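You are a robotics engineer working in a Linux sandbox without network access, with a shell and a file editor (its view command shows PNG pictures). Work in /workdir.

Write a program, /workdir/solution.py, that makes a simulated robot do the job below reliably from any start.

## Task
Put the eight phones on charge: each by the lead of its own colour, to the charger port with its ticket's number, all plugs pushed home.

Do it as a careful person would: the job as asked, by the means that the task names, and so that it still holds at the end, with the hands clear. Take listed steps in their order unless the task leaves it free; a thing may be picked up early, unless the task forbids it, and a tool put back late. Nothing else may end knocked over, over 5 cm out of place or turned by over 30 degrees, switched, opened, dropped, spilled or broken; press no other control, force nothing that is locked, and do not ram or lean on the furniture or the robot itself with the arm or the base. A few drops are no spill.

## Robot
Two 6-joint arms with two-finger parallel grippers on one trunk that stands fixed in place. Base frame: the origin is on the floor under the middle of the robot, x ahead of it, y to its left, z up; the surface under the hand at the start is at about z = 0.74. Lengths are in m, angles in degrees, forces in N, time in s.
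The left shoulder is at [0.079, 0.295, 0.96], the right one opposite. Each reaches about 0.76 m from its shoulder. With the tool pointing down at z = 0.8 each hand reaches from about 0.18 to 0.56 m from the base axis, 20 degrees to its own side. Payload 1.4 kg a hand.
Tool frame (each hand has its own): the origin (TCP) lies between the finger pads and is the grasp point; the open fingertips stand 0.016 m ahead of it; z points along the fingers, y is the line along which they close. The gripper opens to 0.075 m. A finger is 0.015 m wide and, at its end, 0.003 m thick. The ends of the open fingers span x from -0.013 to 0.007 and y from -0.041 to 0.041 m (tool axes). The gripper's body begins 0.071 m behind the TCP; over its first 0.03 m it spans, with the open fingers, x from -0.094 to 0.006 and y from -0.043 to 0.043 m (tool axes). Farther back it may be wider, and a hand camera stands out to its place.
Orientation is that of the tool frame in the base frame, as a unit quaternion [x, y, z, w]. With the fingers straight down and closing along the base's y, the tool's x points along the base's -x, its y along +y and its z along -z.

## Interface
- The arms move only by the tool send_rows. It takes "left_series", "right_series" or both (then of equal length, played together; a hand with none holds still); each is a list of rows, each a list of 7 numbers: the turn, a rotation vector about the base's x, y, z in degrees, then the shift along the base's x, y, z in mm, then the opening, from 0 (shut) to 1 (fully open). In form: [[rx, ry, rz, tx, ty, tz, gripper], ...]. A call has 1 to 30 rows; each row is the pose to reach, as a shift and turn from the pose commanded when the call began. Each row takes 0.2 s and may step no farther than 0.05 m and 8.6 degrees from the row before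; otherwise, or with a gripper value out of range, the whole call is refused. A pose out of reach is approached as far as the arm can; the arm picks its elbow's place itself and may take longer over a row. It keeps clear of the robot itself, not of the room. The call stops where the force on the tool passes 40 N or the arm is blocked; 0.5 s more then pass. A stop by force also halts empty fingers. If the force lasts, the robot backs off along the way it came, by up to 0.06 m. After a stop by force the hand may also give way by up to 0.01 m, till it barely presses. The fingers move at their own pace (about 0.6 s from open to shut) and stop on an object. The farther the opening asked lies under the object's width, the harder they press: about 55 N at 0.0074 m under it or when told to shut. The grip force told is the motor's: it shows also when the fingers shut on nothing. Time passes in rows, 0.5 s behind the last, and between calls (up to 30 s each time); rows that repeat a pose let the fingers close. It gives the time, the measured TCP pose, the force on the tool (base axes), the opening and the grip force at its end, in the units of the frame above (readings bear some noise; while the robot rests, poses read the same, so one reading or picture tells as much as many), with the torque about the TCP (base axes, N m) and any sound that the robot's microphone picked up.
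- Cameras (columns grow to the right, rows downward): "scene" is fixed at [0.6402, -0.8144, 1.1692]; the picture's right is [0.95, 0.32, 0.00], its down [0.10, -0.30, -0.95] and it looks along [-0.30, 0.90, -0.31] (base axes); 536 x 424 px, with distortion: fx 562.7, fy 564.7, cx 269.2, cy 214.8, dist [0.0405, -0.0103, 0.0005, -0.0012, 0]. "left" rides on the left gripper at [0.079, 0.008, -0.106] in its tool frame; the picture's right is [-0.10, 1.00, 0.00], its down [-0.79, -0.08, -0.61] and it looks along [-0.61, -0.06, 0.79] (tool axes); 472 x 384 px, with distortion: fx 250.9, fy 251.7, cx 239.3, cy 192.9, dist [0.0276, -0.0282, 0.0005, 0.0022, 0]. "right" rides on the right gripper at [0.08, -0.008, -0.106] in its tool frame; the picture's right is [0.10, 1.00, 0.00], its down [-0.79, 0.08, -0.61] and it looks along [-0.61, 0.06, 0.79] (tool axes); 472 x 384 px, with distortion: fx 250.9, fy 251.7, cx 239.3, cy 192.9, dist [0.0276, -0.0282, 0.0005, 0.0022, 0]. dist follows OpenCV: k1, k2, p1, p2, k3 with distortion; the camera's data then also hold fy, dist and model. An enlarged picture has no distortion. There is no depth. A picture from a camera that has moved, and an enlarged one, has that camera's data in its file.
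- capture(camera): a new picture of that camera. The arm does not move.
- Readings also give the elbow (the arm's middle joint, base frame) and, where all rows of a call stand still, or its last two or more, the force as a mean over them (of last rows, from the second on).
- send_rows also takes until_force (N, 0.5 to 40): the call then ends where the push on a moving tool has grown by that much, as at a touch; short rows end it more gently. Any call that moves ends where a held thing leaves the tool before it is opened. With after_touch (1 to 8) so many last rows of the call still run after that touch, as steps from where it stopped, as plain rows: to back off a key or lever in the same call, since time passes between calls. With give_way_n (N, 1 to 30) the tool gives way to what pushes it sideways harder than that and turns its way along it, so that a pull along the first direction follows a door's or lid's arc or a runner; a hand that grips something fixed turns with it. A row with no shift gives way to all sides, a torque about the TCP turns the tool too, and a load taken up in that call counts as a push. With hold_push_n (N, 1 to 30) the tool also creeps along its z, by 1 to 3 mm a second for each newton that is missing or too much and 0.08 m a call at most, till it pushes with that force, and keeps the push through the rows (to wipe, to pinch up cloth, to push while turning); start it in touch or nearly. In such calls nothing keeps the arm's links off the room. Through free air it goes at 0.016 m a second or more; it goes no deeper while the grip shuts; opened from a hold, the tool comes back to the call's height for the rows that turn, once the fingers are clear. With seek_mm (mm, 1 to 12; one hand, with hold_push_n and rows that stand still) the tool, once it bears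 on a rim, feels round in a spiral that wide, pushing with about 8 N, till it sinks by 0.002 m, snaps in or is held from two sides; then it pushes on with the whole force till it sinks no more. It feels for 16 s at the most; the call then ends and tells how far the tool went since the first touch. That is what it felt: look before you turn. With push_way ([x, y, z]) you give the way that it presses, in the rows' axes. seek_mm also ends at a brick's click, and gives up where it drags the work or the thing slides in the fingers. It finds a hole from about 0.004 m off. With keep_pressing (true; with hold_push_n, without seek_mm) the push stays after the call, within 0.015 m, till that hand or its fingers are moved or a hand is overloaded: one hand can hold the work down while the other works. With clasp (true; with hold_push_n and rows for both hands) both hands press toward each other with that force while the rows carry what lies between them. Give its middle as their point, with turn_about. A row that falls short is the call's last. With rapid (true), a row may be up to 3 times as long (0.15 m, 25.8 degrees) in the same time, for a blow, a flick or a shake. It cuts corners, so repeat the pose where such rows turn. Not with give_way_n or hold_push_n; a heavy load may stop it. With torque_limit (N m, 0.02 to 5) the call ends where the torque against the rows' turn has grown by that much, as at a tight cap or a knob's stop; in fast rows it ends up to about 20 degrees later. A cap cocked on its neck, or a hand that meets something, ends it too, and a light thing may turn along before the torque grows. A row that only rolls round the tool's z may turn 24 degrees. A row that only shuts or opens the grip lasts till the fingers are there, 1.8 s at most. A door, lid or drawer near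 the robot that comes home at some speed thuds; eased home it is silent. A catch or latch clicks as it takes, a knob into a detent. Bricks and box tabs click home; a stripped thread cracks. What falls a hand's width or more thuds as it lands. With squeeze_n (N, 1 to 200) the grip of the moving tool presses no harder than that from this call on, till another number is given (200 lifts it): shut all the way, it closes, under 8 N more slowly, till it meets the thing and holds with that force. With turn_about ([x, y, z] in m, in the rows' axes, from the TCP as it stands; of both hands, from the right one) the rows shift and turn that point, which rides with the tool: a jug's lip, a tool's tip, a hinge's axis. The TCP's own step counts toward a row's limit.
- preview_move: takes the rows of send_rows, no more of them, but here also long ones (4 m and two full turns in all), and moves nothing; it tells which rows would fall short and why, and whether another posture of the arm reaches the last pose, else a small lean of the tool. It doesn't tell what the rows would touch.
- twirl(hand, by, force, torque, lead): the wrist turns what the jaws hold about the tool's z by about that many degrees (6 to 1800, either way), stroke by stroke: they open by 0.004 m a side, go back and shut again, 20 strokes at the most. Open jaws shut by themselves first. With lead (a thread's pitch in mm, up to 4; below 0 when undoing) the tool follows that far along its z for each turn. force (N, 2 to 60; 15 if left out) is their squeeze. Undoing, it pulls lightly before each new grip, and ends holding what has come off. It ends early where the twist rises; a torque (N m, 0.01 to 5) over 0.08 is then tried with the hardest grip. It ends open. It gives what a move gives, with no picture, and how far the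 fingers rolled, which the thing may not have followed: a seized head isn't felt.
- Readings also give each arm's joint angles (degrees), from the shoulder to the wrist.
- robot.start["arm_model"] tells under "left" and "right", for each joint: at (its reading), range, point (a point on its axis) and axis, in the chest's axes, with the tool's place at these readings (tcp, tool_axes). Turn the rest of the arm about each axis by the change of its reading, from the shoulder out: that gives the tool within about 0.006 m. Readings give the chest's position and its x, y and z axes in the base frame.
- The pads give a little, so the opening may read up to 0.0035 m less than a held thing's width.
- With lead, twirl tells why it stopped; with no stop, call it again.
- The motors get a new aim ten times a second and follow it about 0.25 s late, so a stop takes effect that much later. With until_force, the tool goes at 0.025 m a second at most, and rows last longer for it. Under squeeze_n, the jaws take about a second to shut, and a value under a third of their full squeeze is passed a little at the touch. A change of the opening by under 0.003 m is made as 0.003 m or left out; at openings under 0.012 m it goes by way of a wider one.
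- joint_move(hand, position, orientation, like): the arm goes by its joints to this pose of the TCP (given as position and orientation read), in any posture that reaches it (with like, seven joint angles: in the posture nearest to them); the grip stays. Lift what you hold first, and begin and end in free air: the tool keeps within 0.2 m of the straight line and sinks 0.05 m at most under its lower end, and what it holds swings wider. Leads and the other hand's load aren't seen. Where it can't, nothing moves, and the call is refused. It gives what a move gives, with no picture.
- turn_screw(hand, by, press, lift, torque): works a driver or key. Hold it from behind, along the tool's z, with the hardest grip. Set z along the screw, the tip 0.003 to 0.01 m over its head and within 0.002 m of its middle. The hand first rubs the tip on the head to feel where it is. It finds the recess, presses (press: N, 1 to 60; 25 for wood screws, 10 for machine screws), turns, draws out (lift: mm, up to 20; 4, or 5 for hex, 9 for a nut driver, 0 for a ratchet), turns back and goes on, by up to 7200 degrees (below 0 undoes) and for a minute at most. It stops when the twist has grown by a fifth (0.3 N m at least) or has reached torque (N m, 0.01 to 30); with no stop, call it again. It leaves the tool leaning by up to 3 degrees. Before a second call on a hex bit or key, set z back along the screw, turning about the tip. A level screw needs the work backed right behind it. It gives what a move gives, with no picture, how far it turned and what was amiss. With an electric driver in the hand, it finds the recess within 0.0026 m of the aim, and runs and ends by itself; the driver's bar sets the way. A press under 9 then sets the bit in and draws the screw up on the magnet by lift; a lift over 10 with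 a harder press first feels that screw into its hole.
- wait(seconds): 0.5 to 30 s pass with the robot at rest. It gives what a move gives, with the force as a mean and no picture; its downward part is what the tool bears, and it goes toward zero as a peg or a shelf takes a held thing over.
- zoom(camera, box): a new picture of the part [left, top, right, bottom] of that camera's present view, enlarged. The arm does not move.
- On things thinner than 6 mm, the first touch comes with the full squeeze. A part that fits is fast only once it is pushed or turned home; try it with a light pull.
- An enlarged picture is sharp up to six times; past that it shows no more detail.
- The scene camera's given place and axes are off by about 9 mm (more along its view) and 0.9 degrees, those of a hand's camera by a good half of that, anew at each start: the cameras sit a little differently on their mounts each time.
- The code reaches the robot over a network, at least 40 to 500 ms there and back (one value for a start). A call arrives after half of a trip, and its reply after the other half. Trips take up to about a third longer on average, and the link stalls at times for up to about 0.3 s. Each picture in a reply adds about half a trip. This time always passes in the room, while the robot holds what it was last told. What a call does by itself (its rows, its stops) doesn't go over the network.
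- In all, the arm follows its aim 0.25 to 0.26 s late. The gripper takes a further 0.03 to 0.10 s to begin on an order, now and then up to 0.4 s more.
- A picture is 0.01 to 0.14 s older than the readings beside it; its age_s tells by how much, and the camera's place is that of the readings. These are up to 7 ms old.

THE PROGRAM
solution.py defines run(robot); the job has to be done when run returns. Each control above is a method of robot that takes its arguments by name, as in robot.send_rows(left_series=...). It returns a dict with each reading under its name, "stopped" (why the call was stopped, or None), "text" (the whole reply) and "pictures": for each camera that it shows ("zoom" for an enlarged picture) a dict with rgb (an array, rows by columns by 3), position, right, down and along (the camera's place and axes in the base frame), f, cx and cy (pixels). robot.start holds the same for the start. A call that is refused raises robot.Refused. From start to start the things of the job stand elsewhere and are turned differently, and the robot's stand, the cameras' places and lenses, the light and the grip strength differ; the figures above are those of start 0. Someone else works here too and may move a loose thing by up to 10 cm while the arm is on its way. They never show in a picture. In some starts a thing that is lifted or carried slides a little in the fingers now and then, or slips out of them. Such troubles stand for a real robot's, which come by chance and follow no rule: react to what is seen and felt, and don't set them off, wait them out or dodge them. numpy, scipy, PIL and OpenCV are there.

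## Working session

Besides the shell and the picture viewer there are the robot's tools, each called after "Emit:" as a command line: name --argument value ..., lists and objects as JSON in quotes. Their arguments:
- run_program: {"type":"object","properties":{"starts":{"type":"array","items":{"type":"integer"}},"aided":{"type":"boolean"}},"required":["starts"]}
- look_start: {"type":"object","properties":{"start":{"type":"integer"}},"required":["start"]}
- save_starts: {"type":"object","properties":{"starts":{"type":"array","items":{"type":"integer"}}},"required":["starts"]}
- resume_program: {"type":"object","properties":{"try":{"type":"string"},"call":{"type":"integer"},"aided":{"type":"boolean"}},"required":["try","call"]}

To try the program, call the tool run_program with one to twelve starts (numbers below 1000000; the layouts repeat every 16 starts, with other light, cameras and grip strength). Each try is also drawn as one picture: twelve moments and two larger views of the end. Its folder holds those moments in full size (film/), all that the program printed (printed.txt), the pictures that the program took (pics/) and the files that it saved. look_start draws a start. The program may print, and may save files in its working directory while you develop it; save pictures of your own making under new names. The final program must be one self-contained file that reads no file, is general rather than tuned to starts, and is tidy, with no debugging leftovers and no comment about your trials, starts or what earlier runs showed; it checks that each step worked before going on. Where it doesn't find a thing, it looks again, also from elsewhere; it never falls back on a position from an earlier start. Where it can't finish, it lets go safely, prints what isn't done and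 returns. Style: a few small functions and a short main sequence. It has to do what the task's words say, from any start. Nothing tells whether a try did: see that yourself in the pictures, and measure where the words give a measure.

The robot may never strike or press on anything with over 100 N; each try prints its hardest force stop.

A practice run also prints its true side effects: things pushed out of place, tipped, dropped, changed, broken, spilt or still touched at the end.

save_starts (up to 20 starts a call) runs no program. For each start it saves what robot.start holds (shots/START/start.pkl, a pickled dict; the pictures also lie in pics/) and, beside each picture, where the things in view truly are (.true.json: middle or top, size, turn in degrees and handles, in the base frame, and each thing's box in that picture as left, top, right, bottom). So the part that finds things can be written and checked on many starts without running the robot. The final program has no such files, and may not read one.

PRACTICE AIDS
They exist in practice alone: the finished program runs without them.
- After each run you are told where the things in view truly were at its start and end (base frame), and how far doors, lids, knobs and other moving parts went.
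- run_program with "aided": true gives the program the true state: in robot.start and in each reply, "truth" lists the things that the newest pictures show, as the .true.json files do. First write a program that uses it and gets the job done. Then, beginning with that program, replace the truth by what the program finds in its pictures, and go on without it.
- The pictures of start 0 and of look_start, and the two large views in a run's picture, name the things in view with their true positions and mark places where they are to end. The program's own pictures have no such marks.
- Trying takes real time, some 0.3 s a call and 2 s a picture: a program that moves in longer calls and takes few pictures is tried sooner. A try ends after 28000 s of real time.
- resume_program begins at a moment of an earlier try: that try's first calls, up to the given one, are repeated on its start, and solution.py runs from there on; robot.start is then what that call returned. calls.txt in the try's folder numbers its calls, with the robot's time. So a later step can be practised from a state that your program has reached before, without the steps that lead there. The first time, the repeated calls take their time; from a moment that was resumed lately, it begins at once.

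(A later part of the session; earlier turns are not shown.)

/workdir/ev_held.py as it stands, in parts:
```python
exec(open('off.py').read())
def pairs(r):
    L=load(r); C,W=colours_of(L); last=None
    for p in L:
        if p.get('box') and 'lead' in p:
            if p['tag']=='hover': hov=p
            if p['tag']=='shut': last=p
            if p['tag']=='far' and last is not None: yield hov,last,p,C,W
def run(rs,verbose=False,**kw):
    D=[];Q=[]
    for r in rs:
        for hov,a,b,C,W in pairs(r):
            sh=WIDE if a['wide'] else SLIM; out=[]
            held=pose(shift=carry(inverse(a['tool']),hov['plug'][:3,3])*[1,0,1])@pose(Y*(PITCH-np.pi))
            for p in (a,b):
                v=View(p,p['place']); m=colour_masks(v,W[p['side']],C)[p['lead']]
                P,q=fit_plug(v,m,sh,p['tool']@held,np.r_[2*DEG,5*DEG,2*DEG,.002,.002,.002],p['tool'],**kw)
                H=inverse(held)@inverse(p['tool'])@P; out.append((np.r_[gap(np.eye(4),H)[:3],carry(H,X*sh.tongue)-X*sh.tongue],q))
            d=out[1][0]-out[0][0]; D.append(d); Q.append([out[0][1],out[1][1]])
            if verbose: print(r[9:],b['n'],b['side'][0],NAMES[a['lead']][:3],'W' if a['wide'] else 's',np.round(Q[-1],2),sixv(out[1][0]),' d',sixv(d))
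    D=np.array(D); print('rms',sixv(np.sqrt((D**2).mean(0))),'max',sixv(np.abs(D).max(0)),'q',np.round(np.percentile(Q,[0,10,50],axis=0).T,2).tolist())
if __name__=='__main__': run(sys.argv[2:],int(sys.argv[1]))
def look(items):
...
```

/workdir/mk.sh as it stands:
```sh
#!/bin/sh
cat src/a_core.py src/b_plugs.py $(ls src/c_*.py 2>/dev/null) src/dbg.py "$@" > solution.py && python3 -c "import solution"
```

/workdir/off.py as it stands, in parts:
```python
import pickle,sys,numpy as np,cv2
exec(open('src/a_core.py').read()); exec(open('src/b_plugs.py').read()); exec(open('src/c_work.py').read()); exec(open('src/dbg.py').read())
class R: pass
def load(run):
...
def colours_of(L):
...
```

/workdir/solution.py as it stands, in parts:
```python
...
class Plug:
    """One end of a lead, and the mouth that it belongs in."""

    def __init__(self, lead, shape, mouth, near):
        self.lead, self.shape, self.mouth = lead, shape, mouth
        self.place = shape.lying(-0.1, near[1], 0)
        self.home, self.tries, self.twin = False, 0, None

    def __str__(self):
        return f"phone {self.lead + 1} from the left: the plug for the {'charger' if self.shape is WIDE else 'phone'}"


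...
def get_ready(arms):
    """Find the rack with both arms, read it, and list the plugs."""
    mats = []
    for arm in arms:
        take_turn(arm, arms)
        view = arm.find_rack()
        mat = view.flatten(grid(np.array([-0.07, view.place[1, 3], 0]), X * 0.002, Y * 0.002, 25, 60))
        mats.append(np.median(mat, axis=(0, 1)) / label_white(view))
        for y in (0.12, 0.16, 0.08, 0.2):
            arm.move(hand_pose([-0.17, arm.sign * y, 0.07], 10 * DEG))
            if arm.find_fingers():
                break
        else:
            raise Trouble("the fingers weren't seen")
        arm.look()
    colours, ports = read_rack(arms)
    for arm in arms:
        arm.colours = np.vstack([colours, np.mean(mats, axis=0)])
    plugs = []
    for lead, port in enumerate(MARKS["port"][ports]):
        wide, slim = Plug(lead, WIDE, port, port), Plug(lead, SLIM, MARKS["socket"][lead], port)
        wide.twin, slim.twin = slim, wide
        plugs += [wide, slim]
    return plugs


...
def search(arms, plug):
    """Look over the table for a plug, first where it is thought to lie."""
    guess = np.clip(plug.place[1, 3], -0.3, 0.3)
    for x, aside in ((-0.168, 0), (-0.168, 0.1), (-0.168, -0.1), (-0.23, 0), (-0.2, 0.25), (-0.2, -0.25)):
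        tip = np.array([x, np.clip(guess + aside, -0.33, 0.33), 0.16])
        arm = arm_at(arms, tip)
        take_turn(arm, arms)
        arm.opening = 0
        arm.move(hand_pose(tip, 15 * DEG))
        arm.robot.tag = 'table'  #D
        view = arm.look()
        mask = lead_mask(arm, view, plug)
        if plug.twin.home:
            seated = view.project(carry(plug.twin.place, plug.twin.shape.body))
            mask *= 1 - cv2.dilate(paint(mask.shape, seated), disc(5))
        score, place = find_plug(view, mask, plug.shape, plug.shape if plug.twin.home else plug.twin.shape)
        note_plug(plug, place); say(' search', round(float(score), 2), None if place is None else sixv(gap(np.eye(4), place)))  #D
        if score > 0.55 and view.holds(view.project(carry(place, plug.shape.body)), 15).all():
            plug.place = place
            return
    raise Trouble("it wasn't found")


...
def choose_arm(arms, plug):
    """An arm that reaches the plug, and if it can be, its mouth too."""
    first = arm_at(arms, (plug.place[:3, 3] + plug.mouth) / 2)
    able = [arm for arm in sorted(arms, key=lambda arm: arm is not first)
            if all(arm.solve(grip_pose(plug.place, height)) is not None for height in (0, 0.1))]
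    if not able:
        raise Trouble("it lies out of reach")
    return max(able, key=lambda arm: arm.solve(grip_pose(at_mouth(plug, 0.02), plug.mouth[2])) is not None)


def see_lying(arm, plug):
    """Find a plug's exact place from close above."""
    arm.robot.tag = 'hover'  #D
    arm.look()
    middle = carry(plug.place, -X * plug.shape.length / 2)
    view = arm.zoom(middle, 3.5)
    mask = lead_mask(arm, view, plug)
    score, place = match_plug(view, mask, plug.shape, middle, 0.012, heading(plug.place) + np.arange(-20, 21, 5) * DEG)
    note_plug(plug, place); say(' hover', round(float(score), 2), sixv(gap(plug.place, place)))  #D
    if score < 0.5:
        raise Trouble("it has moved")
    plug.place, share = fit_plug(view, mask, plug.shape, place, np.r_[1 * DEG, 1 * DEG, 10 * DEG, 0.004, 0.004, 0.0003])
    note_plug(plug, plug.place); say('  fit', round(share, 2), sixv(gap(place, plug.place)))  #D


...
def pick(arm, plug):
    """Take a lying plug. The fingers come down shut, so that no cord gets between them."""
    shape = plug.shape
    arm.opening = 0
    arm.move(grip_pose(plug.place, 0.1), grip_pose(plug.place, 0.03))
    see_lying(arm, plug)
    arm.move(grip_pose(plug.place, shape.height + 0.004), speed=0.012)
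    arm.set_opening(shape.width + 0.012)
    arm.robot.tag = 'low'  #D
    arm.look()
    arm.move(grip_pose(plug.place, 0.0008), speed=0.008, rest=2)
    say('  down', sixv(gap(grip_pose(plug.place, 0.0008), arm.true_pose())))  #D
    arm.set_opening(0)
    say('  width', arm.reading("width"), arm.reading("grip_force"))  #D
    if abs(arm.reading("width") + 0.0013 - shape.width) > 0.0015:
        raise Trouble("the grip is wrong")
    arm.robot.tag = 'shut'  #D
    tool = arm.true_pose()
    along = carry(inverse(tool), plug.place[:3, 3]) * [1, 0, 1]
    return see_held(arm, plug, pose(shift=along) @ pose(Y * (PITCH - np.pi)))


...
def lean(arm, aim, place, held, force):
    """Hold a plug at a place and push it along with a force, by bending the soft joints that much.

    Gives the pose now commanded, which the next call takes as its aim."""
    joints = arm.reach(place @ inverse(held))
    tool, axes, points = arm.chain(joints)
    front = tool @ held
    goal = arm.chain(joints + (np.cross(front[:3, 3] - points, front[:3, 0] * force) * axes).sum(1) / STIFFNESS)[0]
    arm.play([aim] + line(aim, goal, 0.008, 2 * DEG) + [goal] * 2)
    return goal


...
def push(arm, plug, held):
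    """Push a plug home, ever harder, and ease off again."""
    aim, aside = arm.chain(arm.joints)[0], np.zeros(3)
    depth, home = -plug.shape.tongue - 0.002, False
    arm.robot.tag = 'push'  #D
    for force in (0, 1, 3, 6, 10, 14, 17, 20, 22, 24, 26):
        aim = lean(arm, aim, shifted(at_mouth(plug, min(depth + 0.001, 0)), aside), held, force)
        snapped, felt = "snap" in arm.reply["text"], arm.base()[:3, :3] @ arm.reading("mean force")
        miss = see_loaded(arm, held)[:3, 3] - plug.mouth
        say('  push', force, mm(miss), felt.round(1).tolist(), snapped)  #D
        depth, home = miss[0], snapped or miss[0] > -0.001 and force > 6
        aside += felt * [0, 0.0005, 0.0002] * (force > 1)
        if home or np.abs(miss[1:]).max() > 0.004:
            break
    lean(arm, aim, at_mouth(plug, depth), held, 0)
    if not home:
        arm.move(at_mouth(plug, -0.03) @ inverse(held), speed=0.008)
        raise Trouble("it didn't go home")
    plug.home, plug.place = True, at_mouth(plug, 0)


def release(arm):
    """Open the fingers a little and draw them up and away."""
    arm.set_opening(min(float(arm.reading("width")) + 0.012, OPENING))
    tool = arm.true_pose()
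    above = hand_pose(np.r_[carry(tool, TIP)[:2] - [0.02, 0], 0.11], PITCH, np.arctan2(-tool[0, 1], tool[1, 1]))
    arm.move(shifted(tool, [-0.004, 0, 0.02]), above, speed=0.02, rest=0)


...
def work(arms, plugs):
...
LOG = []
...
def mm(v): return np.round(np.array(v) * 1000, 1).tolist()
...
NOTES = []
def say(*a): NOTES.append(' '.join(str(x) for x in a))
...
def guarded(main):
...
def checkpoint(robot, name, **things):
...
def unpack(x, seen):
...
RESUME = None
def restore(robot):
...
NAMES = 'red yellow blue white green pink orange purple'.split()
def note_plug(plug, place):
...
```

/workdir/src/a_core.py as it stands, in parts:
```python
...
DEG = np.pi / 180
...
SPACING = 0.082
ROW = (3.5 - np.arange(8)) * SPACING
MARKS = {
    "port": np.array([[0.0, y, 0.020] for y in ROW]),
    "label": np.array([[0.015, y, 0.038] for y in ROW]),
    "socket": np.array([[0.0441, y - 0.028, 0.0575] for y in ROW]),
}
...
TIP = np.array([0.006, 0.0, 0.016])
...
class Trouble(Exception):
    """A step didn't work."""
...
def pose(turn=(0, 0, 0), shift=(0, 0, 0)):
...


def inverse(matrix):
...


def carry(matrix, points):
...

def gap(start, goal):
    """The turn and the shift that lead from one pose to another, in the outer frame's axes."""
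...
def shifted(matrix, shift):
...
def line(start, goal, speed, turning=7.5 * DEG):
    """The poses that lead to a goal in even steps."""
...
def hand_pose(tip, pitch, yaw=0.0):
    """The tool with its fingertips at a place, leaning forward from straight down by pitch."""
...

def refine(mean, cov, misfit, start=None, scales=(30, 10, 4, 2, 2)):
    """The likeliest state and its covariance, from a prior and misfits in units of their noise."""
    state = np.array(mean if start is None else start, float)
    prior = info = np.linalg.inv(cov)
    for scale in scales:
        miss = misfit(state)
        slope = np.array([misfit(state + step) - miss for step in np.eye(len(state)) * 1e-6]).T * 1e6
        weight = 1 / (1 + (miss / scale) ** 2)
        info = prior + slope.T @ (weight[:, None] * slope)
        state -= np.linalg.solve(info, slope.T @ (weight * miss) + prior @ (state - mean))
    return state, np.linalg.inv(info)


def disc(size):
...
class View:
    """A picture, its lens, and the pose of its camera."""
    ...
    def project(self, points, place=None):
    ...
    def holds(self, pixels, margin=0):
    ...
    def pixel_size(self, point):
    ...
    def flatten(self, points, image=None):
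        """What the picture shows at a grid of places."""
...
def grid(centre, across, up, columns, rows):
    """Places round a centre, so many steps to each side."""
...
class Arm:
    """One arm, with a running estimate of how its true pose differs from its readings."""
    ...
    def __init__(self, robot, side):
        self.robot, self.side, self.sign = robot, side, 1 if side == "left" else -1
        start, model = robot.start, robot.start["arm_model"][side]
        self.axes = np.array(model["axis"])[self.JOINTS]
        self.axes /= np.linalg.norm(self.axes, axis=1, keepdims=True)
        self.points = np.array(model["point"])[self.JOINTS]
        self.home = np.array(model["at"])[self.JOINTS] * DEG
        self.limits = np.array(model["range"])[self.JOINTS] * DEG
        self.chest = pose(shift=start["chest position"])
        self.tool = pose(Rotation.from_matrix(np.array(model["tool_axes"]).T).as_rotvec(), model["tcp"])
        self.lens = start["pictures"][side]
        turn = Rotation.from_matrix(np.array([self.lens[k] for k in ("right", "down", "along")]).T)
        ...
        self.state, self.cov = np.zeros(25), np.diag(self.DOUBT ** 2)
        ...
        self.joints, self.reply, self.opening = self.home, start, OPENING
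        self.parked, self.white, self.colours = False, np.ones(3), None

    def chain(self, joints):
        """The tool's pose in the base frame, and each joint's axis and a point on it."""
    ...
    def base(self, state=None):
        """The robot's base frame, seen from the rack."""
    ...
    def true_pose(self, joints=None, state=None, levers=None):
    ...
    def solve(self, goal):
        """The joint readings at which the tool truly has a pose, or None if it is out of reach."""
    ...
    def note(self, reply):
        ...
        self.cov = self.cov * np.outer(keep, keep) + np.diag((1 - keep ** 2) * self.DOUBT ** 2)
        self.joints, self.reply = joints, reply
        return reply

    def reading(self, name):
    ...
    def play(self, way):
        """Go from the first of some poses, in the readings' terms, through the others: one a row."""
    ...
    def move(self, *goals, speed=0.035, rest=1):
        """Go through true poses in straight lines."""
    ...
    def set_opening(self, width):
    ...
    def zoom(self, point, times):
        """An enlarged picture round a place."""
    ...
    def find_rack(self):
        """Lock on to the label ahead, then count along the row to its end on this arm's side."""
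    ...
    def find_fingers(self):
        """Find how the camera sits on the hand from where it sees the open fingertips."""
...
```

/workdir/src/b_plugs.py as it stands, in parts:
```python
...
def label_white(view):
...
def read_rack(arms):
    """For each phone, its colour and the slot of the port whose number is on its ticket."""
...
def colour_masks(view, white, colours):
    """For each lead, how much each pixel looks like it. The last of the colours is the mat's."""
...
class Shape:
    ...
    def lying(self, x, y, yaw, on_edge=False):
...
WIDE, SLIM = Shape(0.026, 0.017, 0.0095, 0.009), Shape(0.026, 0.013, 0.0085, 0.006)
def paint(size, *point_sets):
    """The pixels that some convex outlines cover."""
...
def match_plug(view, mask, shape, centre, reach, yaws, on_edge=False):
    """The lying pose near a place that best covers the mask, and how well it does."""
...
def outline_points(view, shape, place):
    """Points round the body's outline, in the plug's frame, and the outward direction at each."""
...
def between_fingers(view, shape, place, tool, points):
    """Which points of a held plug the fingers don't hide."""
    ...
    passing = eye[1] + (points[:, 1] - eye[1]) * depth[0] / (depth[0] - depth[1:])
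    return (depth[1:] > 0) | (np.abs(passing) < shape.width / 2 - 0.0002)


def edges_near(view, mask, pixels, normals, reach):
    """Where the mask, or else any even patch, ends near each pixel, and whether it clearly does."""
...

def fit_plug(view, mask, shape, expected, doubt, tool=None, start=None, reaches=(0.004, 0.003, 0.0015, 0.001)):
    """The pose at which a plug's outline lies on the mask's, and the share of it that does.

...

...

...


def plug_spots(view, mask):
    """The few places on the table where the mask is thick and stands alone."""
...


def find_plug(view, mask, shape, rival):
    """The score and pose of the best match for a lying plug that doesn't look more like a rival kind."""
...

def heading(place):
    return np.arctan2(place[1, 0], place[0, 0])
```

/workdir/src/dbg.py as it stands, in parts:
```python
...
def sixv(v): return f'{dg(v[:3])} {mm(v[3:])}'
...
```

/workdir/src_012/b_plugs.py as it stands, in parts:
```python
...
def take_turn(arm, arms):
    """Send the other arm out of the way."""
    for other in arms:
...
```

View /workdir/v/a.png

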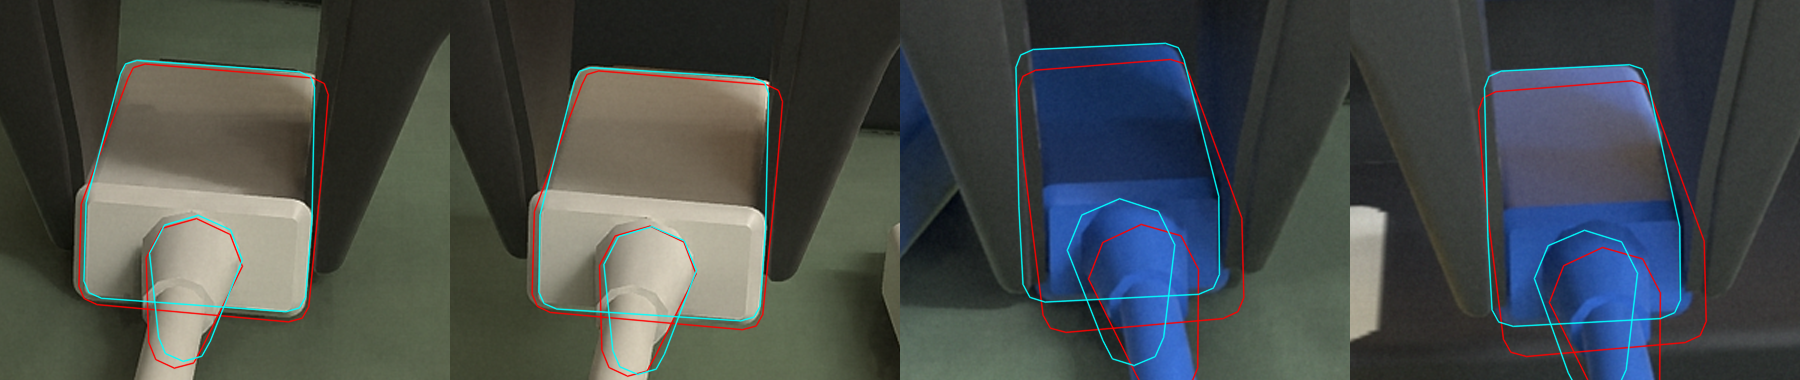

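```bash
cd /workdir; python3 - <<'E'
s=open('src/b_plugs.py').read()
old=s[s.index('def fit_plug('):s.index('def plug_spots(')]
new='''def fit_plug(view, mask, shape, expected, doubt, tool=None, start=None):
    """The pose at which a plug's outline lies on the mask's, and the share of it that does.

    The doubt tells how far it may be turned and shifted from the expected pose, about its middle.
    The state's last number is how much wider than the plug its outline looks."""
    middle = pose(shift=-X * shape.length / 2)

    def placed(state):
        return expected @ middle @ pose(state[:3], state[3:6]) @ inverse(middle)
    state = np.r_[gap(middle, inverse(expected) @ (expected if start is None else start) @ middle), 0]
    size = view.pixel_size(expected[:3, 3])
    # Dark fingers mirror the plug's colour, so dim pixels count less.
    value = cv2.GaussianBlur(view.rgb.max(2), (0, 0), 0.6)
    body = paint(mask.shape, view.project(carry(placed(state), shape.body))) * mask > 0.8
    mask = mask * np.clip(value / np.percentile(value[body], 30) / DIM, 0, 1) ** 2 if body.any() else mask
    for reach in (0.004, 0.003, 0.0015, 0.001):
        points, normals = outline_points(view, shape, placed(state))
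        if tool is not None:
            seen = between_fingers(view, shape, placed(state), tool, points)
            points, normals = points[seen], normals[seen]
        edges, clear = edges_near(view, mask, view.project(carry(placed(state), points)), normals, int(reach / size) + 2)

        def misfit(state):
            outside = ((view.project(carry(placed(state), points)) - edges) * normals).sum(1) * size
            return (outside + state[6]) * clear / NOISE
        state = refine(np.zeros(7), np.diag(np.r_[doubt, HALO] ** 2), misfit, state, (reach / NOISE / 4,) * 2)[0]
    return placed(state), np.mean(clear & (np.abs(misfit(state)) * NOISE < 0.0003 + size / 2))


'''
s=s.replace(old,new)
s=s.replace("(depth[1:] > 0) | (np.abs(passing) < shape.width / 2 - 0.0002)","(depth[1:] > 0.001) | (np.abs(passing) < shape.width / 2 - 0.0008)")
open('src/b_plugs.py','w').write(s)
s=open('ev_held.py').read()
s=s.replace("np.r_[2*DEG,5*DEG,2*DEG,.002,.002,.002]","DOUBT").replace("def pairs(","DOUBT=np.r_[2*DEG,5*DEG,2*DEG,.002,.002,.002]\nfrom functools import lru_cache\nload=lru_cache(None)(load)\ndef pairs(")
s=s.replace("D=[];Q=[]","D=[];Q=[];A=[]").replace("D.append(d);","D.append(d); A.append(out[1][0]);")
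s=s.replace("print('rms',","A=np.array(A); print('abs med',sixv(np.median(A,0)),'sd',sixv(A.std(0)),'| diff rms',").replace(",'max',sixv(np.abs(D).max(0))","")
open('ev_held.py','w').write(s)
E
python3 - <<'E'
__name__='x'
exec(open('ev_held.py').read())
rs=['013_start5','013_start13']
for DIM,NOISE,HALO,DOUBT in ((1,.0002,1e-6,np.r_[2*DEG,5*DEG,2*DEG,.002,.002,.002]),(0.6,.0002,1e-6,np.r_[2*DEG,5*DEG,2*DEG,.002,.002,.002]),(0.01,.0002,1e-6,np.r_[2*DEG,5*DEG,2*DEG,.002,.002,.002]),
   (0.6,.0004,.0001,np.r_[1*DEG,5*DEG,.7*DEG,.003,.0005,.0015]),(0.6,.0004,.0002,np.r_[1*DEG,5*DEG,.7*DEG,.003,.0005,.0012])):
    print(DIM,NOISE,HALO); run(rs)
E
```

```text
1 0.0002 1e-06
abs med [-0.0, 0.2, -0.1] [-0.7, 0.1, 0.5] sd [0.7, 1.1, 0.7] [1.4, 0.3, 0.6] | diff rms [1.0, 0.7, 0.7] [0.8, 0.3, 0.4] q [[0.47, 0.86, 0.91], [0.68, 0.83, 0.92]]
0.6 0.0002 1e-06
abs med [0.1, 0.2, -0.1] [-1.1, 0.0, 0.6] sd [0.8, 1.1, 0.6] [1.6, 0.3, 0.7] | diff rms [0.9, 0.7, 0.6] [0.8, 0.3, 0.5] q [[0.46, 0.84, 0.9], [0.7, 0.86, 0.92]]
0.01 0.0002 1e-06
abs med [0.0, 0.4, -0.2] [-1.5, 0.0, 0.9] sd [0.8, 1.3, 0.7] [2.1, 0.4, 0.7] | diff rms [1.1, 1.6, 1.0] [1.5, 0.5, 0.6] q [[0.43, 0.79, 0.88], [0.72, 0.81, 0.9]]
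0.6 0.0004 0.0001
abs med [0.0, 0.1, -0.1] [-0.6, 0.1, 0.5] sd [0.4, 1.0, 0.3] [1.2, 0.2, 0.5] | diff rms [0.2, 0.9, 0.3] [0.7, 0.2, 0.2] q [[0.39, 0.83, 0.92], [0.69, 0.85, 0.92]]
0.6 0.0004 0.0002
abs med [0.0, 0.1, -0.1] [-0.2, 0.1, 0.4] sd [0.4, 1.0, 0.3] [1.1, 0.2, 0.4] | diff rms [0.2, 0.9, 0.3] [0.6, 0.2, 0.1] q [[0.39, 0.83, 0.91], [0.69, 0.84, 0.93]]
```

```bash
cd /workdir; python3 - <<'E'
s=open('src/b_plugs.py').read()
s=s.replace(" / DIM, 0, 1)"," / 0.6, 0, 1)").replace("* clear / NOISE","* clear / 0.0004").replace("doubt, HALO]","doubt, 0.00015]").replace("(reach / NOISE / 4,) * 2","(reach / 0.0016,) * 2").replace("np.abs(misfit(state)) * NOISE < 0.0003 + size / 2","np.abs(misfit(state)) < 0.75 + size / 0.0008")
s=s.replace("def fit_plug(view, mask, shape, expected, doubt, tool=None, start=None):","def fit_plug(view, mask, shape, expected, doubt, tool=None):")
s=s.replace("    state = np.r_[gap(middle, inverse(expected) @ (expected if start is None else start) @ middle), 0]\n    size = view.pixel_size(expected[:3, 3])\n","    state, size = np.zeros(7), view.pixel_size(expected[:3, 3])\n")
s=s.replace('''def heading(place):
    return np.arctan2(place[1, 0], place[0, 0])
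''','''def heading(place):
    return np.arctan2(place[1, 0], place[0, 0])


def wrapped(angle):
    return (angle + np.pi) % (2 * np.pi) - np.pi
''')
open('src/b_plugs.py','w').write(s)
s=open('src/a_core.py').read()
s=s.replace("        self.joints, self.reply = joints, reply\n        return reply\n","        self.joints, self.reply = joints, reply\n        self.snapped |= \"snap\" in reply[\"text\"]\n")
s=s.replace("self.parked, self.white, self.colours = False, np.ones(3), None","self.parked, self.snapped, self.white, self.colours = False, False, np.ones(3), None")
open('src/a_core.py','w').write(s)
s=open('ev_held.py').read()
s=s.replace("DOUBT=np.r_[2*DEG,5*DEG,2*DEG,.002,.002,.002]","DOUBT=np.r_[1*DEG,5*DEG,.7*DEG,.003,.0005,.0015]")
open('ev_held.py','w').write(s)
E
cat > src/c_work.py <<'E'


# ---------------------------------------------------------------- getting ready

class Plug:
    """One end of a lead, and the mouth that it belongs in."""

    def __init__(self, lead, shape, mouth, lane):
        self.lead, self.shape, self.mouth, self.lane, self.twin = lead, shape, mouth, lane, None
        self.place, self.free_spots = shape.lying(-0.1, lane, 0), []
        self.home, self.in_mouth, self.tries, self.waits = False, False, 0, 0

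    def __str__(self):
        return f"phone {self.lead + 1} from the left, the plug for the {'charger' if self.shape is WIDE else 'phone'}"

    def lined_up(self, depth, up=0.0):
        """Its pose in line with its mouth, with the body's front at a depth."""
        return pose(shift=self.mouth + X * depth + Z * up)


def take_turn(arm, arms):
    """Send the other arm out of the way."""
    for other in arms:
        if other is not arm and not other.parked:
            other.move(other.base() @ hand_pose([0.27, other.sign * 0.5, 0.97], 20 * DEG))
        other.parked = other is not arm


def look_from(arms, tip, pitch):
    """Take a picture with shut fingers at a place, by the arm on that side."""
    arm = arms[0] if carry(inverse(arms[0].base()), tip)[1] > 0 else arms[1]
    take_turn(arm, arms)
    arm.opening = 0
    arm.move(hand_pose(tip, pitch))
    return arm, arm.look()


def get_ready(arms):
    """Find the rack with both arms, read it, and list the plugs in the order of work."""
    mats = []
    for arm in arms:
        take_turn(arm, arms)
        view = arm.find_rack()
        mat = view.flatten(grid(np.array([-0.07, view.place[1, 3], 0]), X * 0.002, Y * 0.002, 25, 60))
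        mats.append(np.median(mat, axis=(0, 1)) / label_white(view))
        for y in (0.12, 0.16, 0.08, 0.2):
            arm.move(hand_pose([-0.17, arm.sign * y, 0.07], 10 * DEG))
            if arm.find_fingers():
                break
        else:
            raise Trouble("the fingers weren't seen")
        arm.look()
    colours, ports = read_rack(arms)
    for arm in arms:
        arm.colours = np.vstack([colours, np.mean(mats, axis=0)])
    wides, slims = [], []
    for lead, (port, socket) in enumerate(zip(MARKS["port"][ports], MARKS["socket"])):
        wide, slim = Plug(lead, WIDE, port, port[1]), Plug(lead, SLIM, socket, port[1] - 0.04)
        wide.twin, slim.twin = slim, wide
        wides.append(wide)
        slims.append(slim)
    # Long loops go in last, so that they don't lie over plugs that are still to be taken.
    return sorted(wides, key=lambda plug: -plug.lane) + sorted(slims, key=lambda plug: abs(plug.mouth[1] - plug.twin.lane))


# ---------------------------------------------------------------- finding and taking a plug

PITCH = 30 * DEG  # How far the fingers lean forward on a plug.
GRIP = 0.019  # How far behind the front of its body they take it.


class Covered(Trouble):
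    """Another lead lies over a plug."""


def free_spots(view, masks, plug):
    """Places to lay a plug down, the emptiest and nearest to its lane first."""
    spots = grid(np.array([-0.11, plug.lane, 0.002]), X * 0.002, Y * 0.002, 45, 80)
    clutter = np.maximum(view.flatten(spots, masks.max(0)), 0.2 * ~view.holds(view.project(spots)))
    cost = cv2.blur(clutter, (31, 25)) + np.linalg.norm(spots - [-0.09, plug.lane, 0], axis=2)
    spots, cost = spots[::5, 20:66:5].reshape(-1, 3), cost[::5, 20:66:5].ravel()
    return spots[cost.argsort()]


def search(arms, plug):
    """Look over the table for a plug, first where it is thought to lie."""
    guess = plug.place[1, 3]
    for x, aside in ((-0.168, 0), (-0.168, 0.1), (-0.168, -0.1), (-0.23, 0), (-0.2, 0.25), (-0.2, -0.25)):
        arms[0].robot.tag = 'table'  #D
        arm, view = look_from(arms, [x, np.clip(guess + aside, -0.33, 0.33), 0.16], 15 * DEG)
        masks = colour_masks(view, arm.white, arm.colours)
        mask, rival = masks[plug.lead], plug.twin.shape
        if plug.twin.home:
            seated = paint(mask.shape, view.project(carry(plug.twin.place, rival.body)))
            mask, rival = mask * (1 - cv2.dilate(seated, disc(5))), plug.shape
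        score, place = find_plug(view, mask, plug.shape, rival)
        note_plug(plug, place); say(' search', round(float(score), 2), None if place is None else sixv(gap(np.eye(4), place)))  #D
        if score > 0.55 and view.holds(view.project(carry(place, plug.shape.body)), 15).all():
            plug.place, plug.free_spots = place, free_spots(view, masks, plug)
            return
    raise Trouble("it wasn't found")


def grip_pose(place, height, turn=0.0):
    """The hand over a plug, with its fingertips at a height. Turned by half, it takes it backward."""
    behind = 0.007 if turn else GRIP
    return hand_pose(np.r_[carry(place, -X * behind)[:2], height], PITCH, heading(place) + turn)


def reaches(arm, place, turn=0.0):
    """Whether an arm can take or lay a plug there, with its camera off the rack."""
    return (abs(wrapped(heading(place) + turn)) < 105 * DEG
            and all(arm.solve(grip_pose(place, height, turn)) is not None for height in (0, 0.1)))


def choose_grip(arms, plug):
    """The arm and the turn of its hand that take a plug, if it can be, fit to go into its mouth."""
    side = carry(inverse(arms[0].base()), (plug.place[:3, 3] + plug.mouth) / 2)[1]
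    arms = sorted(arms, key=lambda arm: (not reaches(arm, plug.lined_up(0.005)), -arm.sign * side))
    for turn in (0.0, np.pi):
        for arm in arms:
            if reaches(arm, plug.place, turn):
                return arm, turn
    raise Trouble("it lies out of reach")


def see_lying(arm, plug):
    """Find a plug's exact place from close above. Gives how much of each lead is on it and beside it."""
    shape, middle = plug.shape, carry(plug.place, -X * plug.shape.length / 2)
    arm.robot.tag = 'hover'  #D
    arm.look()
    view = arm.zoom(middle, 3.5)
    masks = colour_masks(view, arm.white, arm.colours)
    score, place = match_plug(view, masks[plug.lead], shape, middle, 0.012, heading(plug.place) + np.arange(-20, 21, 5) * DEG)
    note_plug(plug, place); say(' hover', round(float(score), 2), sixv(gap(plug.place, place)))  #D
    if score < 0.45:
        raise Trouble("it has moved")
    plug.place, _ = fit_plug(view, masks[plug.lead], shape, place, np.r_[DEG, DEG, 10 * DEG, 0.004, 0.004, 0.0003])

    def shares(y, z, half_width):
        spots = carry(plug.place, grid(np.array([-0.017, y, z]), X * 0.0005, Y * 0.0005, 16, int(half_width / 0.0005)))
        return np.array([view.flatten(spots, mask).mean() for mask in masks])
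    on_top = shares(0, shape.height / 2, shape.width / 2 - 0.001) * (np.arange(8) != plug.lead)
    beside = max(shares(side * (shape.width / 2 + 0.006), -0.002, 0.004).sum() for side in (-1, 1))
    note_plug(plug, plug.place); say('  fit', round(_, 2), 'top', round(float(on_top.max()), 2), 'beside', round(float(beside), 2), sixv(gap(place, plug.place)))  #D
    return on_top, beside


def see_held(arm, plug, held):
    """Find how a plug sits in the hand, and check that it still sits well."""
    tool = arm.true_pose()
    view = arm.zoom(carry(tool @ held, -X * 0.008), 5)
    mask = colour_masks(view, arm.white, arm.colours)[plug.lead]
    doubt = np.r_[DEG, 5 * DEG, 0.7 * DEG, 0.003, 0.0005, 0.0015]
    place, share = fit_plug(view, mask, plug.shape, tool @ held, doubt, tool)
    if share < 0.7:
        starts = [tool @ held @ pose(shift=X * slide) for slide in (-0.006, 0.006)] + [place]
        place, share = max((fit_plug(view, mask, plug.shape, start, doubt, tool) for start in starts), key=lambda fit: fit[1])
    note_plug(plug, place); say('  held', round(share, 2), sixv(gap(tool @ held, place)), 'tip', mm(carry(inverse(place) @ tool, TIP)))  #D
    if share < 0.45 or arm.reading("width") < 0.008 or not -0.028 < carry(inverse(place) @ tool, TIP)[0] < -0.0125:
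        raise Trouble("it sits badly in the fingers")
    return inverse(tool) @ place


def grasp(arm, plug, turn, crowded):
    """Shut the fingers on a plug, and give its pose in the hand.

    They come down shut and open just over it, so that cords in the air are kept out from between them."""
    shape, bottom = plug.shape, plug.place[2, 3] - plug.shape.height / 2
    arm.move(grip_pose(plug.place, bottom + shape.height + 0.004, turn), speed=0.012)
    arm.set_opening(shape.width + (0.007 if crowded else 0.012))
    arm.robot.tag = 'low'  #D
    arm.look()
    low = grip_pose(plug.place, bottom + (0.0035 if crowded else 0.0008), turn)
    arm.move(low, speed=0.008, rest=2)
    say('  down', sixv(gap(low, arm.true_pose())))  #D
    arm.set_opening(0)
    say('  width', arm.reading("width"), arm.reading("grip_force"))  #D
    return pose(shift=carry(inverse(arm.true_pose()), plug.place[:3, 3]) * [1, 0, 1]) @ pose(Y * (PITCH - np.pi))


def grips(arm, width):
    return abs(arm.reading("width") + 0.0013 - width) < 0.0014


def put_down(arm, arms, plug, turn):
    """Lay a held plug on a free spot, flat and as nearly pointing at the rack as the wrist allows."""
    roll = 40 * DEG * (-1) ** plug.tries * grips(arm, plug.shape.height)
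    for yaw in np.array([0, 40, -40, 75, -75, 100, -100, 130, -130]) * DEG:
        for spot in plug.free_spots[:60]:
            place = plug.shape.lying(*spot[:2], yaw) @ pose(shift=X * plug.shape.length / 2)
            if reaches(arm, place, turn) and (turn or any(reaches(other, place) and reaches(other, plug.lined_up(0.005)) for other in arms)):
                tool = arm.true_pose()
                low = place @ pose(X * roll) @ inverse(place) @ grip_pose(place, 0.003, turn)
                height = max(carry(tool, TIP)[2] + 0.01, 0.06)
                arm.move(shifted(tool, Z * (height - carry(tool, TIP)[2])), grip_pose(place, height, turn),
                         shifted(low, Z * abs(roll) * 0.008), speed=0.015, rest=2)
                say(' putdown', sixv(gap(np.eye(4), place)), round(roll / DEG))  #D
                plug.place, plug.in_mouth = place, False
                return


def release(arm):
    """Open the fingers a little and draw them up and away."""
    if arm.opening == 0 and arm.reading("width") > 0.001:
        arm.set_opening(float(arm.reading("width")) + 0.012)
    tool = arm.true_pose()
    above = hand_pose(np.r_[carry(tool, TIP)[:2], 0.1], PITCH, np.arctan2(-tool[0, 1], tool[1, 1]))
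    arm.move(shifted(tool, Z * 0.02), above, speed=0.02, rest=0)


# ---------------------------------------------------------------- plugging in

STIFFNESS = np.array([250, 370, 350, 17, 13, 10])  # Of the joints, in N m per radian.


def bring(arm, plug, held):
    """Carry a held plug over the other leads to the front of its mouth."""
    start, far = arm.true_pose() @ held, -plug.shape.tongue - 0.035
    clear = shifted(start, start[:3, 0] * -0.012 + Z * 0.008)
    way = [clear, shifted(clear, Z * (plug.mouth[2] + 0.03 - clear[2, 3])), plug.lined_up(far, 0.03), plug.lined_up(far)]
    arm.move(*[place @ inverse(held) for place in way], speed=0.018)


def line_up(arm, plug, held, aside):
    """Bring the tongue right in front of its mouth, looking on the way."""
    arm.robot.tag = 'near'  #D
    for depth in (-0.012, -0.003):
        arm.move(shifted(plug.lined_up(depth - plug.shape.tongue), aside) @ inverse(held), speed=0.01)
        view = arm.look()
        say('  near', view.marks, sixv(gap(plug.lined_up(0), arm.true_pose() @ held)))  #D


def lean(arm, aim, place, held, force):
    """Hold a plug at a place and push it along with a force, by bending the soft joints that much.

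    Gives the pose now commanded, which the next call takes as its aim."""
    joints = arm.reach(place @ inverse(held))
    tool, axes, points = arm.chain(joints)
    front = tool @ held
    goal = arm.chain(joints + (np.cross(front[:3, 3] - points, front[:3, 0] * force) * axes).sum(1) / STIFFNESS)[0]
    arm.play([aim] + line(aim, goal, 0.008, 2 * DEG) + [goal] * 2)
    return goal


def push(arm, plug, held, aside):
    """Push ever harder till the plug snaps home, and ease off again. Gives whether it did."""
    aim, arm.snapped = arm.chain(arm.joints)[0], False
    try:
        for force in (0, 2, 5, 9, 13, 17, 20, 22, 24, 26):
            depth = np.interp(force, [0, 6, 20], [-plug.shape.tongue - 0.001, -0.0065, -0.003])
            aim = lean(arm, aim, shifted(plug.lined_up(depth), aside), held, force)
            miss, felt = (arm.true_pose() @ held)[:3, 3] - plug.mouth, arm.base()[:3, :3] @ arm.reading("mean force")
            say('  push', force, mm(miss), felt.round(1).tolist(), arm.snapped)  #D
            if arm.snapped or (np.abs(miss) > [0.02, 0.006, 0.009]).any():
                break
            aside = aside + felt * [0, 0.0005, 0.0002] * (force > 2)
    except Trouble:
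        aim = arm.chain(arm.joints)[0]
    lean(arm, aim, plug.lined_up(0 if arm.snapped else -0.005), held, 0)
    return arm.snapped


def insert(arm, plug, held):
    """Put a held plug home, aiming a little lower or higher if it misses."""
    for up in (0, -0.0012, 0.0012):
        aside = Z * up
        aside = experiment(plug, up)  #D
        if not plug.in_mouth:
            arm.robot.tag = 'far'  #D
            arm.look()
            held = see_held(arm, plug, held)
            line_up(arm, plug, held, aside)
        if push(arm, plug, held, aside):
            return
        arm.move(plug.lined_up(-plug.shape.tongue - 0.03) @ inverse(held), speed=0.008, rest=3)
        say('  pulled', mm((arm.true_pose() @ held)[:3, 3] - plug.mouth), arm.reading('force'))  #D
        plug.in_mouth = False
    raise Trouble("it didn't go home")


def plug_in(arms, plug, waiting):
    """Find a plug and put it home, or at least lay it better for the next try."""
    if not plug.in_mouth:
        search(arms, plug)
    arm, turn = choose_grip(arms, plug)
    take_turn(arm, arms)
    arm.opening, crowded = 0, False
    try:
        arm.move(grip_pose(plug.place, 0.1, turn), grip_pose(plug.place, plug.place[2, 3] + 0.025, turn))
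        if not plug.in_mouth:
            on_top, beside = see_lying(arm, plug)
            if on_top.max() > 0.05 and on_top.argmax() in waiting and plug.waits < 2:
                raise Covered(on_top.argmax())
            crowded = (beside > 0.1) != (plug.tries % 3 == 2)
            crowded = crowded or plug.lead % 3 == 0  #D
        held = grasp(arm, plug, turn, crowded)
        if turn or not grips(arm, plug.shape.width) or not reaches(arm, plug.lined_up(0.005)):
            raise Trouble("it has to be taken anew")
        arm.robot.tag = 'shut'  #D
        if not plug.in_mouth:
            held = see_held(arm, plug, held)
            bring(arm, plug, held)
        insert(arm, plug, held)
        plug.home, plug.place = True, plug.lined_up(0)
    except Trouble:
        if grips(arm, plug.shape.width) or grips(arm, plug.shape.height):
            put_down(arm, arms, plug, turn)
        raise
    finally:
        release(arm)


def work_through(arms, queue):
    """Plug in one after the other. A lead that lies on top goes first; a plug that resists goes last."""
    while queue:
        checkpoint(arms[0].robot, 'next', plugs=PLUGS, queue=queue)  #D
        plug = queue.pop(0)
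        say('PLUG', NAMES[plug.lead], 'wide' if plug.shape is WIDE else 'slim', plug.tries, 't', arms[0].robot.t)  #D
        try:
            plug_in(arms, plug, [other.lead for other in queue])
        except Covered as cover:
            say(' COVERED', NAMES[cover.args[0]])  #D
            first = next(other for other in queue if other.lead == cover.args[0])
            queue.remove(first)
            queue[:0] = [first, plug]
            plug.waits += 1
        except Trouble as trouble:
            say(' TROUBLE', trouble)  #D
            plug.tries += 1
            if plug.tries % 4:
                queue.insert(0, plug)


def inspect(arms, plugs):
    """Look at every mouth, and note which plugs are home and which sit loose in it."""
    for slot in range(8):
        arms[0].robot.tag = 'inspect'  #D
        if slot % 2 == 0:
            arm, _ = look_from(arms, [-0.05, ROW[slot] - 0.055, 0.13], 25 * DEG)
        view = arm.zoom((MARKS["port"][slot] + MARKS["socket"][slot]) / 2 - X * 0.013, 3.5)
        masks = colour_masks(view, arm.white, arm.colours)
        for plug in plugs:
            if abs(plug.mouth[1] - ROW[slot] + 0.014) < SPACING / 2:
                place, share = fit_plug(view, masks[plug.lead], plug.shape, plug.lined_up(-0.001),
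                                        np.r_[DEG, DEG, 2 * DEG, 0.004, 0.0005, 0.0002])
                body = paint(masks[0].shape, view.project(carry(place, plug.shape.body))) > 0
                say(' inspect', NAMES[plug.lead], 'W' if plug.shape is WIDE else 's', round(share, 2), round(float(masks[plug.lead][body].mean()), 2), sixv(gap(plug.lined_up(0), place)))  #D
E
cat > src/x4.py <<'E'
OFF=[(0,1.5),(0,-1.5),(1.5,0),(-1.5,0),(0,2.5),(0,-2.5),(2.5,0),(-2.5,0)]
def experiment(plug,up):
    if up==0 and plug.tries==0:
        o=OFF[(plug.lead+FLIP)%8]; say(' OFFSET',o); return np.r_[0,o]/1000
    return Z*(0 if up<0 else up)
def main(robot):
    global PLUGS,FLIP
    FLIP=int(robot.start['left_position'][0]*1e4)%8
    if RESUME:
        S=restore(robot); arms,PLUGS,queue=S['arms'],S['plugs'],S['queue']
    else:
        arms=[Arm(robot,s) for s in('left','right')]; robot.arms=arms
        PLUGS=get_ready(arms); queue=list(PLUGS)
    LOG.append(dict(tag='colours',n=-1,colours=arms[0].colours,white={a.side:a.white for a in arms},side=None,rgb=cv2.imencode('.png',np.zeros((2,2,3),np.uint8))[1]))
    work_through(arms,queue)
    inspect(arms,PLUGS)
    robot.tag='end'
    for y in (0.15,-0.15): look_from(arms,[-0.12,y,0.16],20*DEG)
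    take_turn(None,arms)
    print('not done:',[NAMES[p.lead]+('W' if p.shape is WIDE else 's') for p in PLUGS if not p.home],'tries',sum(p.tries for p in PLUGS))
run=guarded(main)
E
./mk.sh src/x4.py; python3 -m pyflakes solution.py 2>&1 | head; python3 - <<'E'
exec(open('off.py').read())
import time
L=load('013_start5'); C,W=colours_of(L); p=[p for p in L if p.get('n')==372][0]
S=unpack(pickle.load(open('runs/013_start5/saved.pkl','rb'))[370][1],{}); arms=S['arms']
pl=Plug(1,SLIM,MARKS['socket'][1],ROW[2]-0.04); pl.place=p['plug']; v=View(p,p['place'])
t=time.time(); pl.free_spots=free_spots(v,colour_masks(v,W['left'],C),pl); print(mm(pl.free_spots[:4]),len(pl.free_spots))
a,turn=choose_grip(arms,pl); print(a.side,turn,heading(pl.place)/DEG,time.time()-t)
a.move=lambda *g,**k: print([ (a.solve(x) is not None) for x in g]); a.reply['left_width']=a.reply['right_width']=0.0115
put_down(a,arms,pl,turn); print(NOTES,time.time()-t)
E
```

```text
python3.13: No module named pyflakes
[[-90.0, 83.0, 2.0], [-90.0, 93.0, 2.0], [-90.0, 73.0, 2.0], [-80.0, 83.0, 2.0]] 330
left 3.141592653589793 -149.99999999999997 0.11933732032775879
[True, True, True]
[' putdown [0.0, 0.0, 75.0] [-86.6, 95.6, 4.2] 0'] 0.15114712715148926
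```

```bash
cd /workdir; python3 - <<'E'
s=open('src/c_work.py').read()
s=s.replace('''                height = max(carry(tool, TIP)[2] + 0.01, 0.06)
                arm.move(shifted(tool, Z * (height - carry(tool, TIP)[2])), grip_pose(place, height, turn),
''','''                height = max(carry(tool, TIP)[2] + 0.01, 0.06)
                lifted, over = shifted(tool, Z * (height - carry(tool, TIP)[2])), grip_pose(place, height, turn)
                halfway = hand_pose((carry(lifted, TIP) + carry(over, TIP)) / 2, PITCH, (hand_yaw(tool) + hand_yaw(over)) / 2)
                arm.move(lifted, halfway, over,
''')
s=s.replace("np.arctan2(-tool[0, 1], tool[1, 1]))","hand_yaw(tool))")
open('src/c_work.py','w').write(s)
s=open('src/a_core.py').read()
s=s.replace('''def refine(mean''','''def hand_yaw(tool):
    return np.arctan2(-tool[0, 1], tool[1, 1])


def refine(mean''')
open('src/a_core.py','w').write(s)
E
cat > summ.py <<'E'
import sys,re
for r in sys.argv[1:]:
    print('##',r); cur=[]; out=[]; ins=[]; push=None
    for l in open(f'runs/{r}/notes.txt'):
        w=l.split()
        if not w: continue
        if w[0]!='push' and push: cur.append(push); push=None
        if w[0]=='==': ck=w[2]
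        elif w[0]=='PLUG':
            if cur: out.append(cur)
            cur=[f'[{ck}]',w[1][:3]+w[2][0].upper()]
        elif w[0]=='search': cur.append('S'+w[1][1:])
        elif w[0]=='hover': cur.append('H'+w[1][1:])
        elif w[0]=='fit': cur.append(f't{w[3][1:]}b{w[5][1:]}')
        elif w[0]=='width': cur.append('w'+str(round(float(w[1])*1000,1)))
        elif w[0]=='held': cur.append('h'+w[1])
        elif w[0]=='push': push='P'+w[1]+('!' if w[-1]=='True' else l[l.index('['):l.index(']')+1].replace(' ',''))
        elif w[0]=='inspect': ins.append(f"{w[1][:3]}{w[2]} {w[3]} {w[4]} {w[8][1:-1]}")
        elif w[0] in('near','down','pulled'): pass
        elif w[0]=='OFFSET': cur.append(''.join(w[1:]))
        else: cur.append('<'+l.strip()[:90]+'>')
    if push: cur.append(push)
    out.append(cur)
    for c in out: print(' '.join(c))
    print(' | '.join(ins))
E
./mk.sh src/x4.py
```

```text
(no output)
```

Emit:
run_program --starts '[9,12,8]'

```text
start 9: the program ran to its end; ended at 911 s after 680 calls; force stops 0; side effects: none; picture: runs/014_start9/film.png
truly, at the start (base frame, m): red charging lead middle [0.238, 0.357, 0.742]; red wide plug middle [0.323, 0.376, 0.745], turned -90.0 degrees; red slim plug middle [0.322, 0.336, 0.744], turned -90.0 degrees; yellow charging lead middle [0.325, 0.248, 0.742]; yellow wide plug middle [0.41, 0.231, 0.745], turned -115.0 degrees; yellow slim plug middle [0.392, 0.195, 0.744], turned -115.0 degrees; blue charging lead middle [0.3, 0.506, 0.742]; blue wide plug middle [0.384, 0.485, 0.745], turned -117.0 degrees; blue slim plug middle [0.365, 0.45, 0.744], turned -117.0 degrees; white charging lead middle [0.34, 0.055, 0.742]; white wide plug middle [0.426, 0.07, 0.745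], turned -93.0 degrees; white slim plug middle [0.423, 0.03, 0.744], turned -93.0 degrees; green charging lead middle [0.355, 0.337, 0.742]; green wide plug middle [0.423, 0.384, 0.745], turned -108.0 degrees; green slim plug middle [0.41, 0.347, 0.744], turned -108.0 degrees; pink charging lead middle [0.265, 0.116, 0.742]
truly, at the end (base frame, m): red charging lead middle [0.238, 0.358, 0.742]; red wide plug middle [0.323, 0.376, 0.745], turned -90.0 degrees; red slim plug middle [0.321, 0.34, 0.744], turned -87.0 degrees; yellow charging lead middle [0.405, 0.315, 0.776]; yellow wide plug middle [0.451, 0.311, 0.761], turned -88.0 degrees; yellow slim plug middle [0.496, 0.364, 0.798], turned -82.0 degrees; blue charging lead middle [0.414, 0.373, 0.775]; blue wide plug middle [0.454, 0.476, 0.76], turned -90.0 degrees; blue slim plug middle [0.497, 0.284, 0.797], turned -90.0 degrees; white charging lead middle [0.411, 0.144, 0.771]; white wide plug middle [0.454, 0.066, 0.76], turned -90.0 degrees; white slim plug middle [0.497, 0.202, 0.798], turned -89.0 degrees; green charging lead middle [0.383, 0.222, 0.756]; green wide plug middle [0.454, 0.229, 0.759], turned -86.0 degrees; green slim plug middle [0.351, 0.189, 0.744], turned 96.0 degrees; pink charging lead middle [0.399, 0.078, 0.767]
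not done: ['redW', 'reds', 'greens'] tries 12

start 12: the program ran to its end; ended at 1133 s after 718 calls; force stops 0; side effects: none; picture: runs/014_start12/film.png
truly, at the start (base frame, m): red charging lead middle [0.26, 0.263, 0.742]; red wide plug middle [0.344, 0.288, 0.745], turned -86.0 degrees; red slim plug middle [0.345, 0.248, 0.744], turned -86.0 degrees; yellow charging lead middle [0.316, 0.126, 0.742]; yellow wide plug middle [0.401, 0.146, 0.745], turned -91.0 degrees; yellow slim plug middle [0.399, 0.106, 0.744], turned -91.0 degrees; blue charging lead middle [0.362, 0.32, 0.742]; blue wide plug middle [0.439, 0.355, 0.745], turned -72.0 degrees; blue slim plug middle [0.45, 0.316, 0.744], turned -72.0 degrees; white charging lead middle [0.37, -0.044, 0.742]; white wide plug middle [0.455, -0.029, 0.745], turned -92.0 degrees; white slim plug middle [0.452, -0.068, 0.744], turned -92.0 degrees; green charging lead middle [0.411, 0.169, 0.743]; green wide plug middle [0.466, 0.139, 0.745], turned -96.0 degrees; green slim plug middle [0.46, 0.099, 0.744], turned -96.0 degrees; pink charging lead middle [0.324, 0.025, 0.742]
truly, at the end (base frame, m): red charging lead middle [0.453, 0.332, 0.77]; red wide plug middle [0.504, 0.294, 0.76], turned -90.0 degrees; red slim plug middle [0.547, 0.348, 0.797], turned -90.0 degrees; yellow charging lead middle [0.413, 0.283, 0.759]; yellow wide plug middle [0.504, 0.212, 0.76], turned -90.0 degrees; blue charging lead middle [0.412, 0.378, 0.746]; blue wide plug middle [0.504, 0.376, 0.76], turned -90.0 degrees; blue slim plug middle [0.466, 0.311, 0.744], turned -115.0 degrees; white charging lead middle [0.461, 0.044, 0.773]; white wide plug middle [0.504, -0.034, 0.76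], turned -90.0 degrees; white slim plug middle [0.547, 0.102, 0.798], turned -90.0 degrees; green charging lead middle [0.456, 0.081, 0.776]; green wide plug middle [0.504, 0.13, 0.76], turned -90.0 degrees; green slim plug middle [0.547, 0.02, 0.797], turned -90.0 degrees; pink charging lead middle [0.45, -0.02, 0.771]; pink wide plug middle [0.504, 0.048, 0.76], turned -90.0 degrees
not done: ['yellows', 'blues'] tries 9

start 8: the program ran to its end; ended at 1207 s after 795 calls; force stops 1, the hardest at 48 N; side effects: none; picture: runs/014_start8/film.png
truly, at the start (base frame, m): red charging lead middle [0.257, 0.302, 0.742]; red wide plug middle [0.344, 0.308, 0.745], turned -99.0 degrees; red slim plug middle [0.336, 0.269, 0.744], turned -99.0 degrees; yellow charging lead middle [0.301, 0.188, 0.745]; yellow wide plug middle [0.39, 0.159, 0.745], turned -123.0 degrees; yellow slim plug middle [0.335, 0.104, 0.744], turned -141.0 degrees; blue charging lead middle [0.34, 0.348, 0.742]; blue wide plug middle [0.409, 0.399, 0.745], turned -64.0 degrees; blue slim plug middle [0.426, 0.362, 0.744], turned -64.0 degrees; white charging lead middle [0.26, -0.028, 0.742]; white wide plug middle [0.347, -0.018, 0.745], turned -97.0 degrees; white slim plug middle [0.341, -0.058, 0.744], turned -97.0 degrees; green charging lead middle [0.304, 0.218, 0.742]; green wide plug middle [0.389, 0.235, 0.745], turned -90.0 degrees; green slim plug middle [0.387, 0.196, 0.744], turned -92.0 degrees; pink charging lead middle [0.336, 0.014, 0.742]
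truly, at the end (base frame, m): red charging lead middle [0.405, 0.334, 0.773]; red wide plug middle [0.454, 0.294, 0.76], turned -90.0 degrees; red slim plug middle [0.495, 0.344, 0.795], turned -74.0 degrees; yellow charging lead middle [0.369, 0.115, 0.763]; yellow wide plug middle [0.418, 0.194, 0.75], turned 157.0 degrees; yellow slim plug middle [0.369, 0.151, 0.747], turned -76.0 degrees; blue charging lead middle [0.415, 0.276, 0.77]; blue wide plug middle [0.451, 0.377, 0.759], turned -94.0 degrees; blue slim plug middle [0.497, 0.184, 0.797], turned -90.0 degrees; white charging lead middle [0.411, 0.044, 0.773]; white wide plug middle [0.454, -0.034, 0.761], turned -90.0 degrees; white slim plug middle [0.497, 0.102, 0.798], turned -90.0 degrees; green charging lead middle [0.419, 0.071, 0.771]; green wide plug middle [0.454, 0.13, 0.76], turned -89.0 degrees; green slim plug middle [0.497, 0.02, 0.798], turned -90.0 degrees; pink charging lead middle [0.399, -0.018, 0.772]
not done: ['yellows'] tries 7
```

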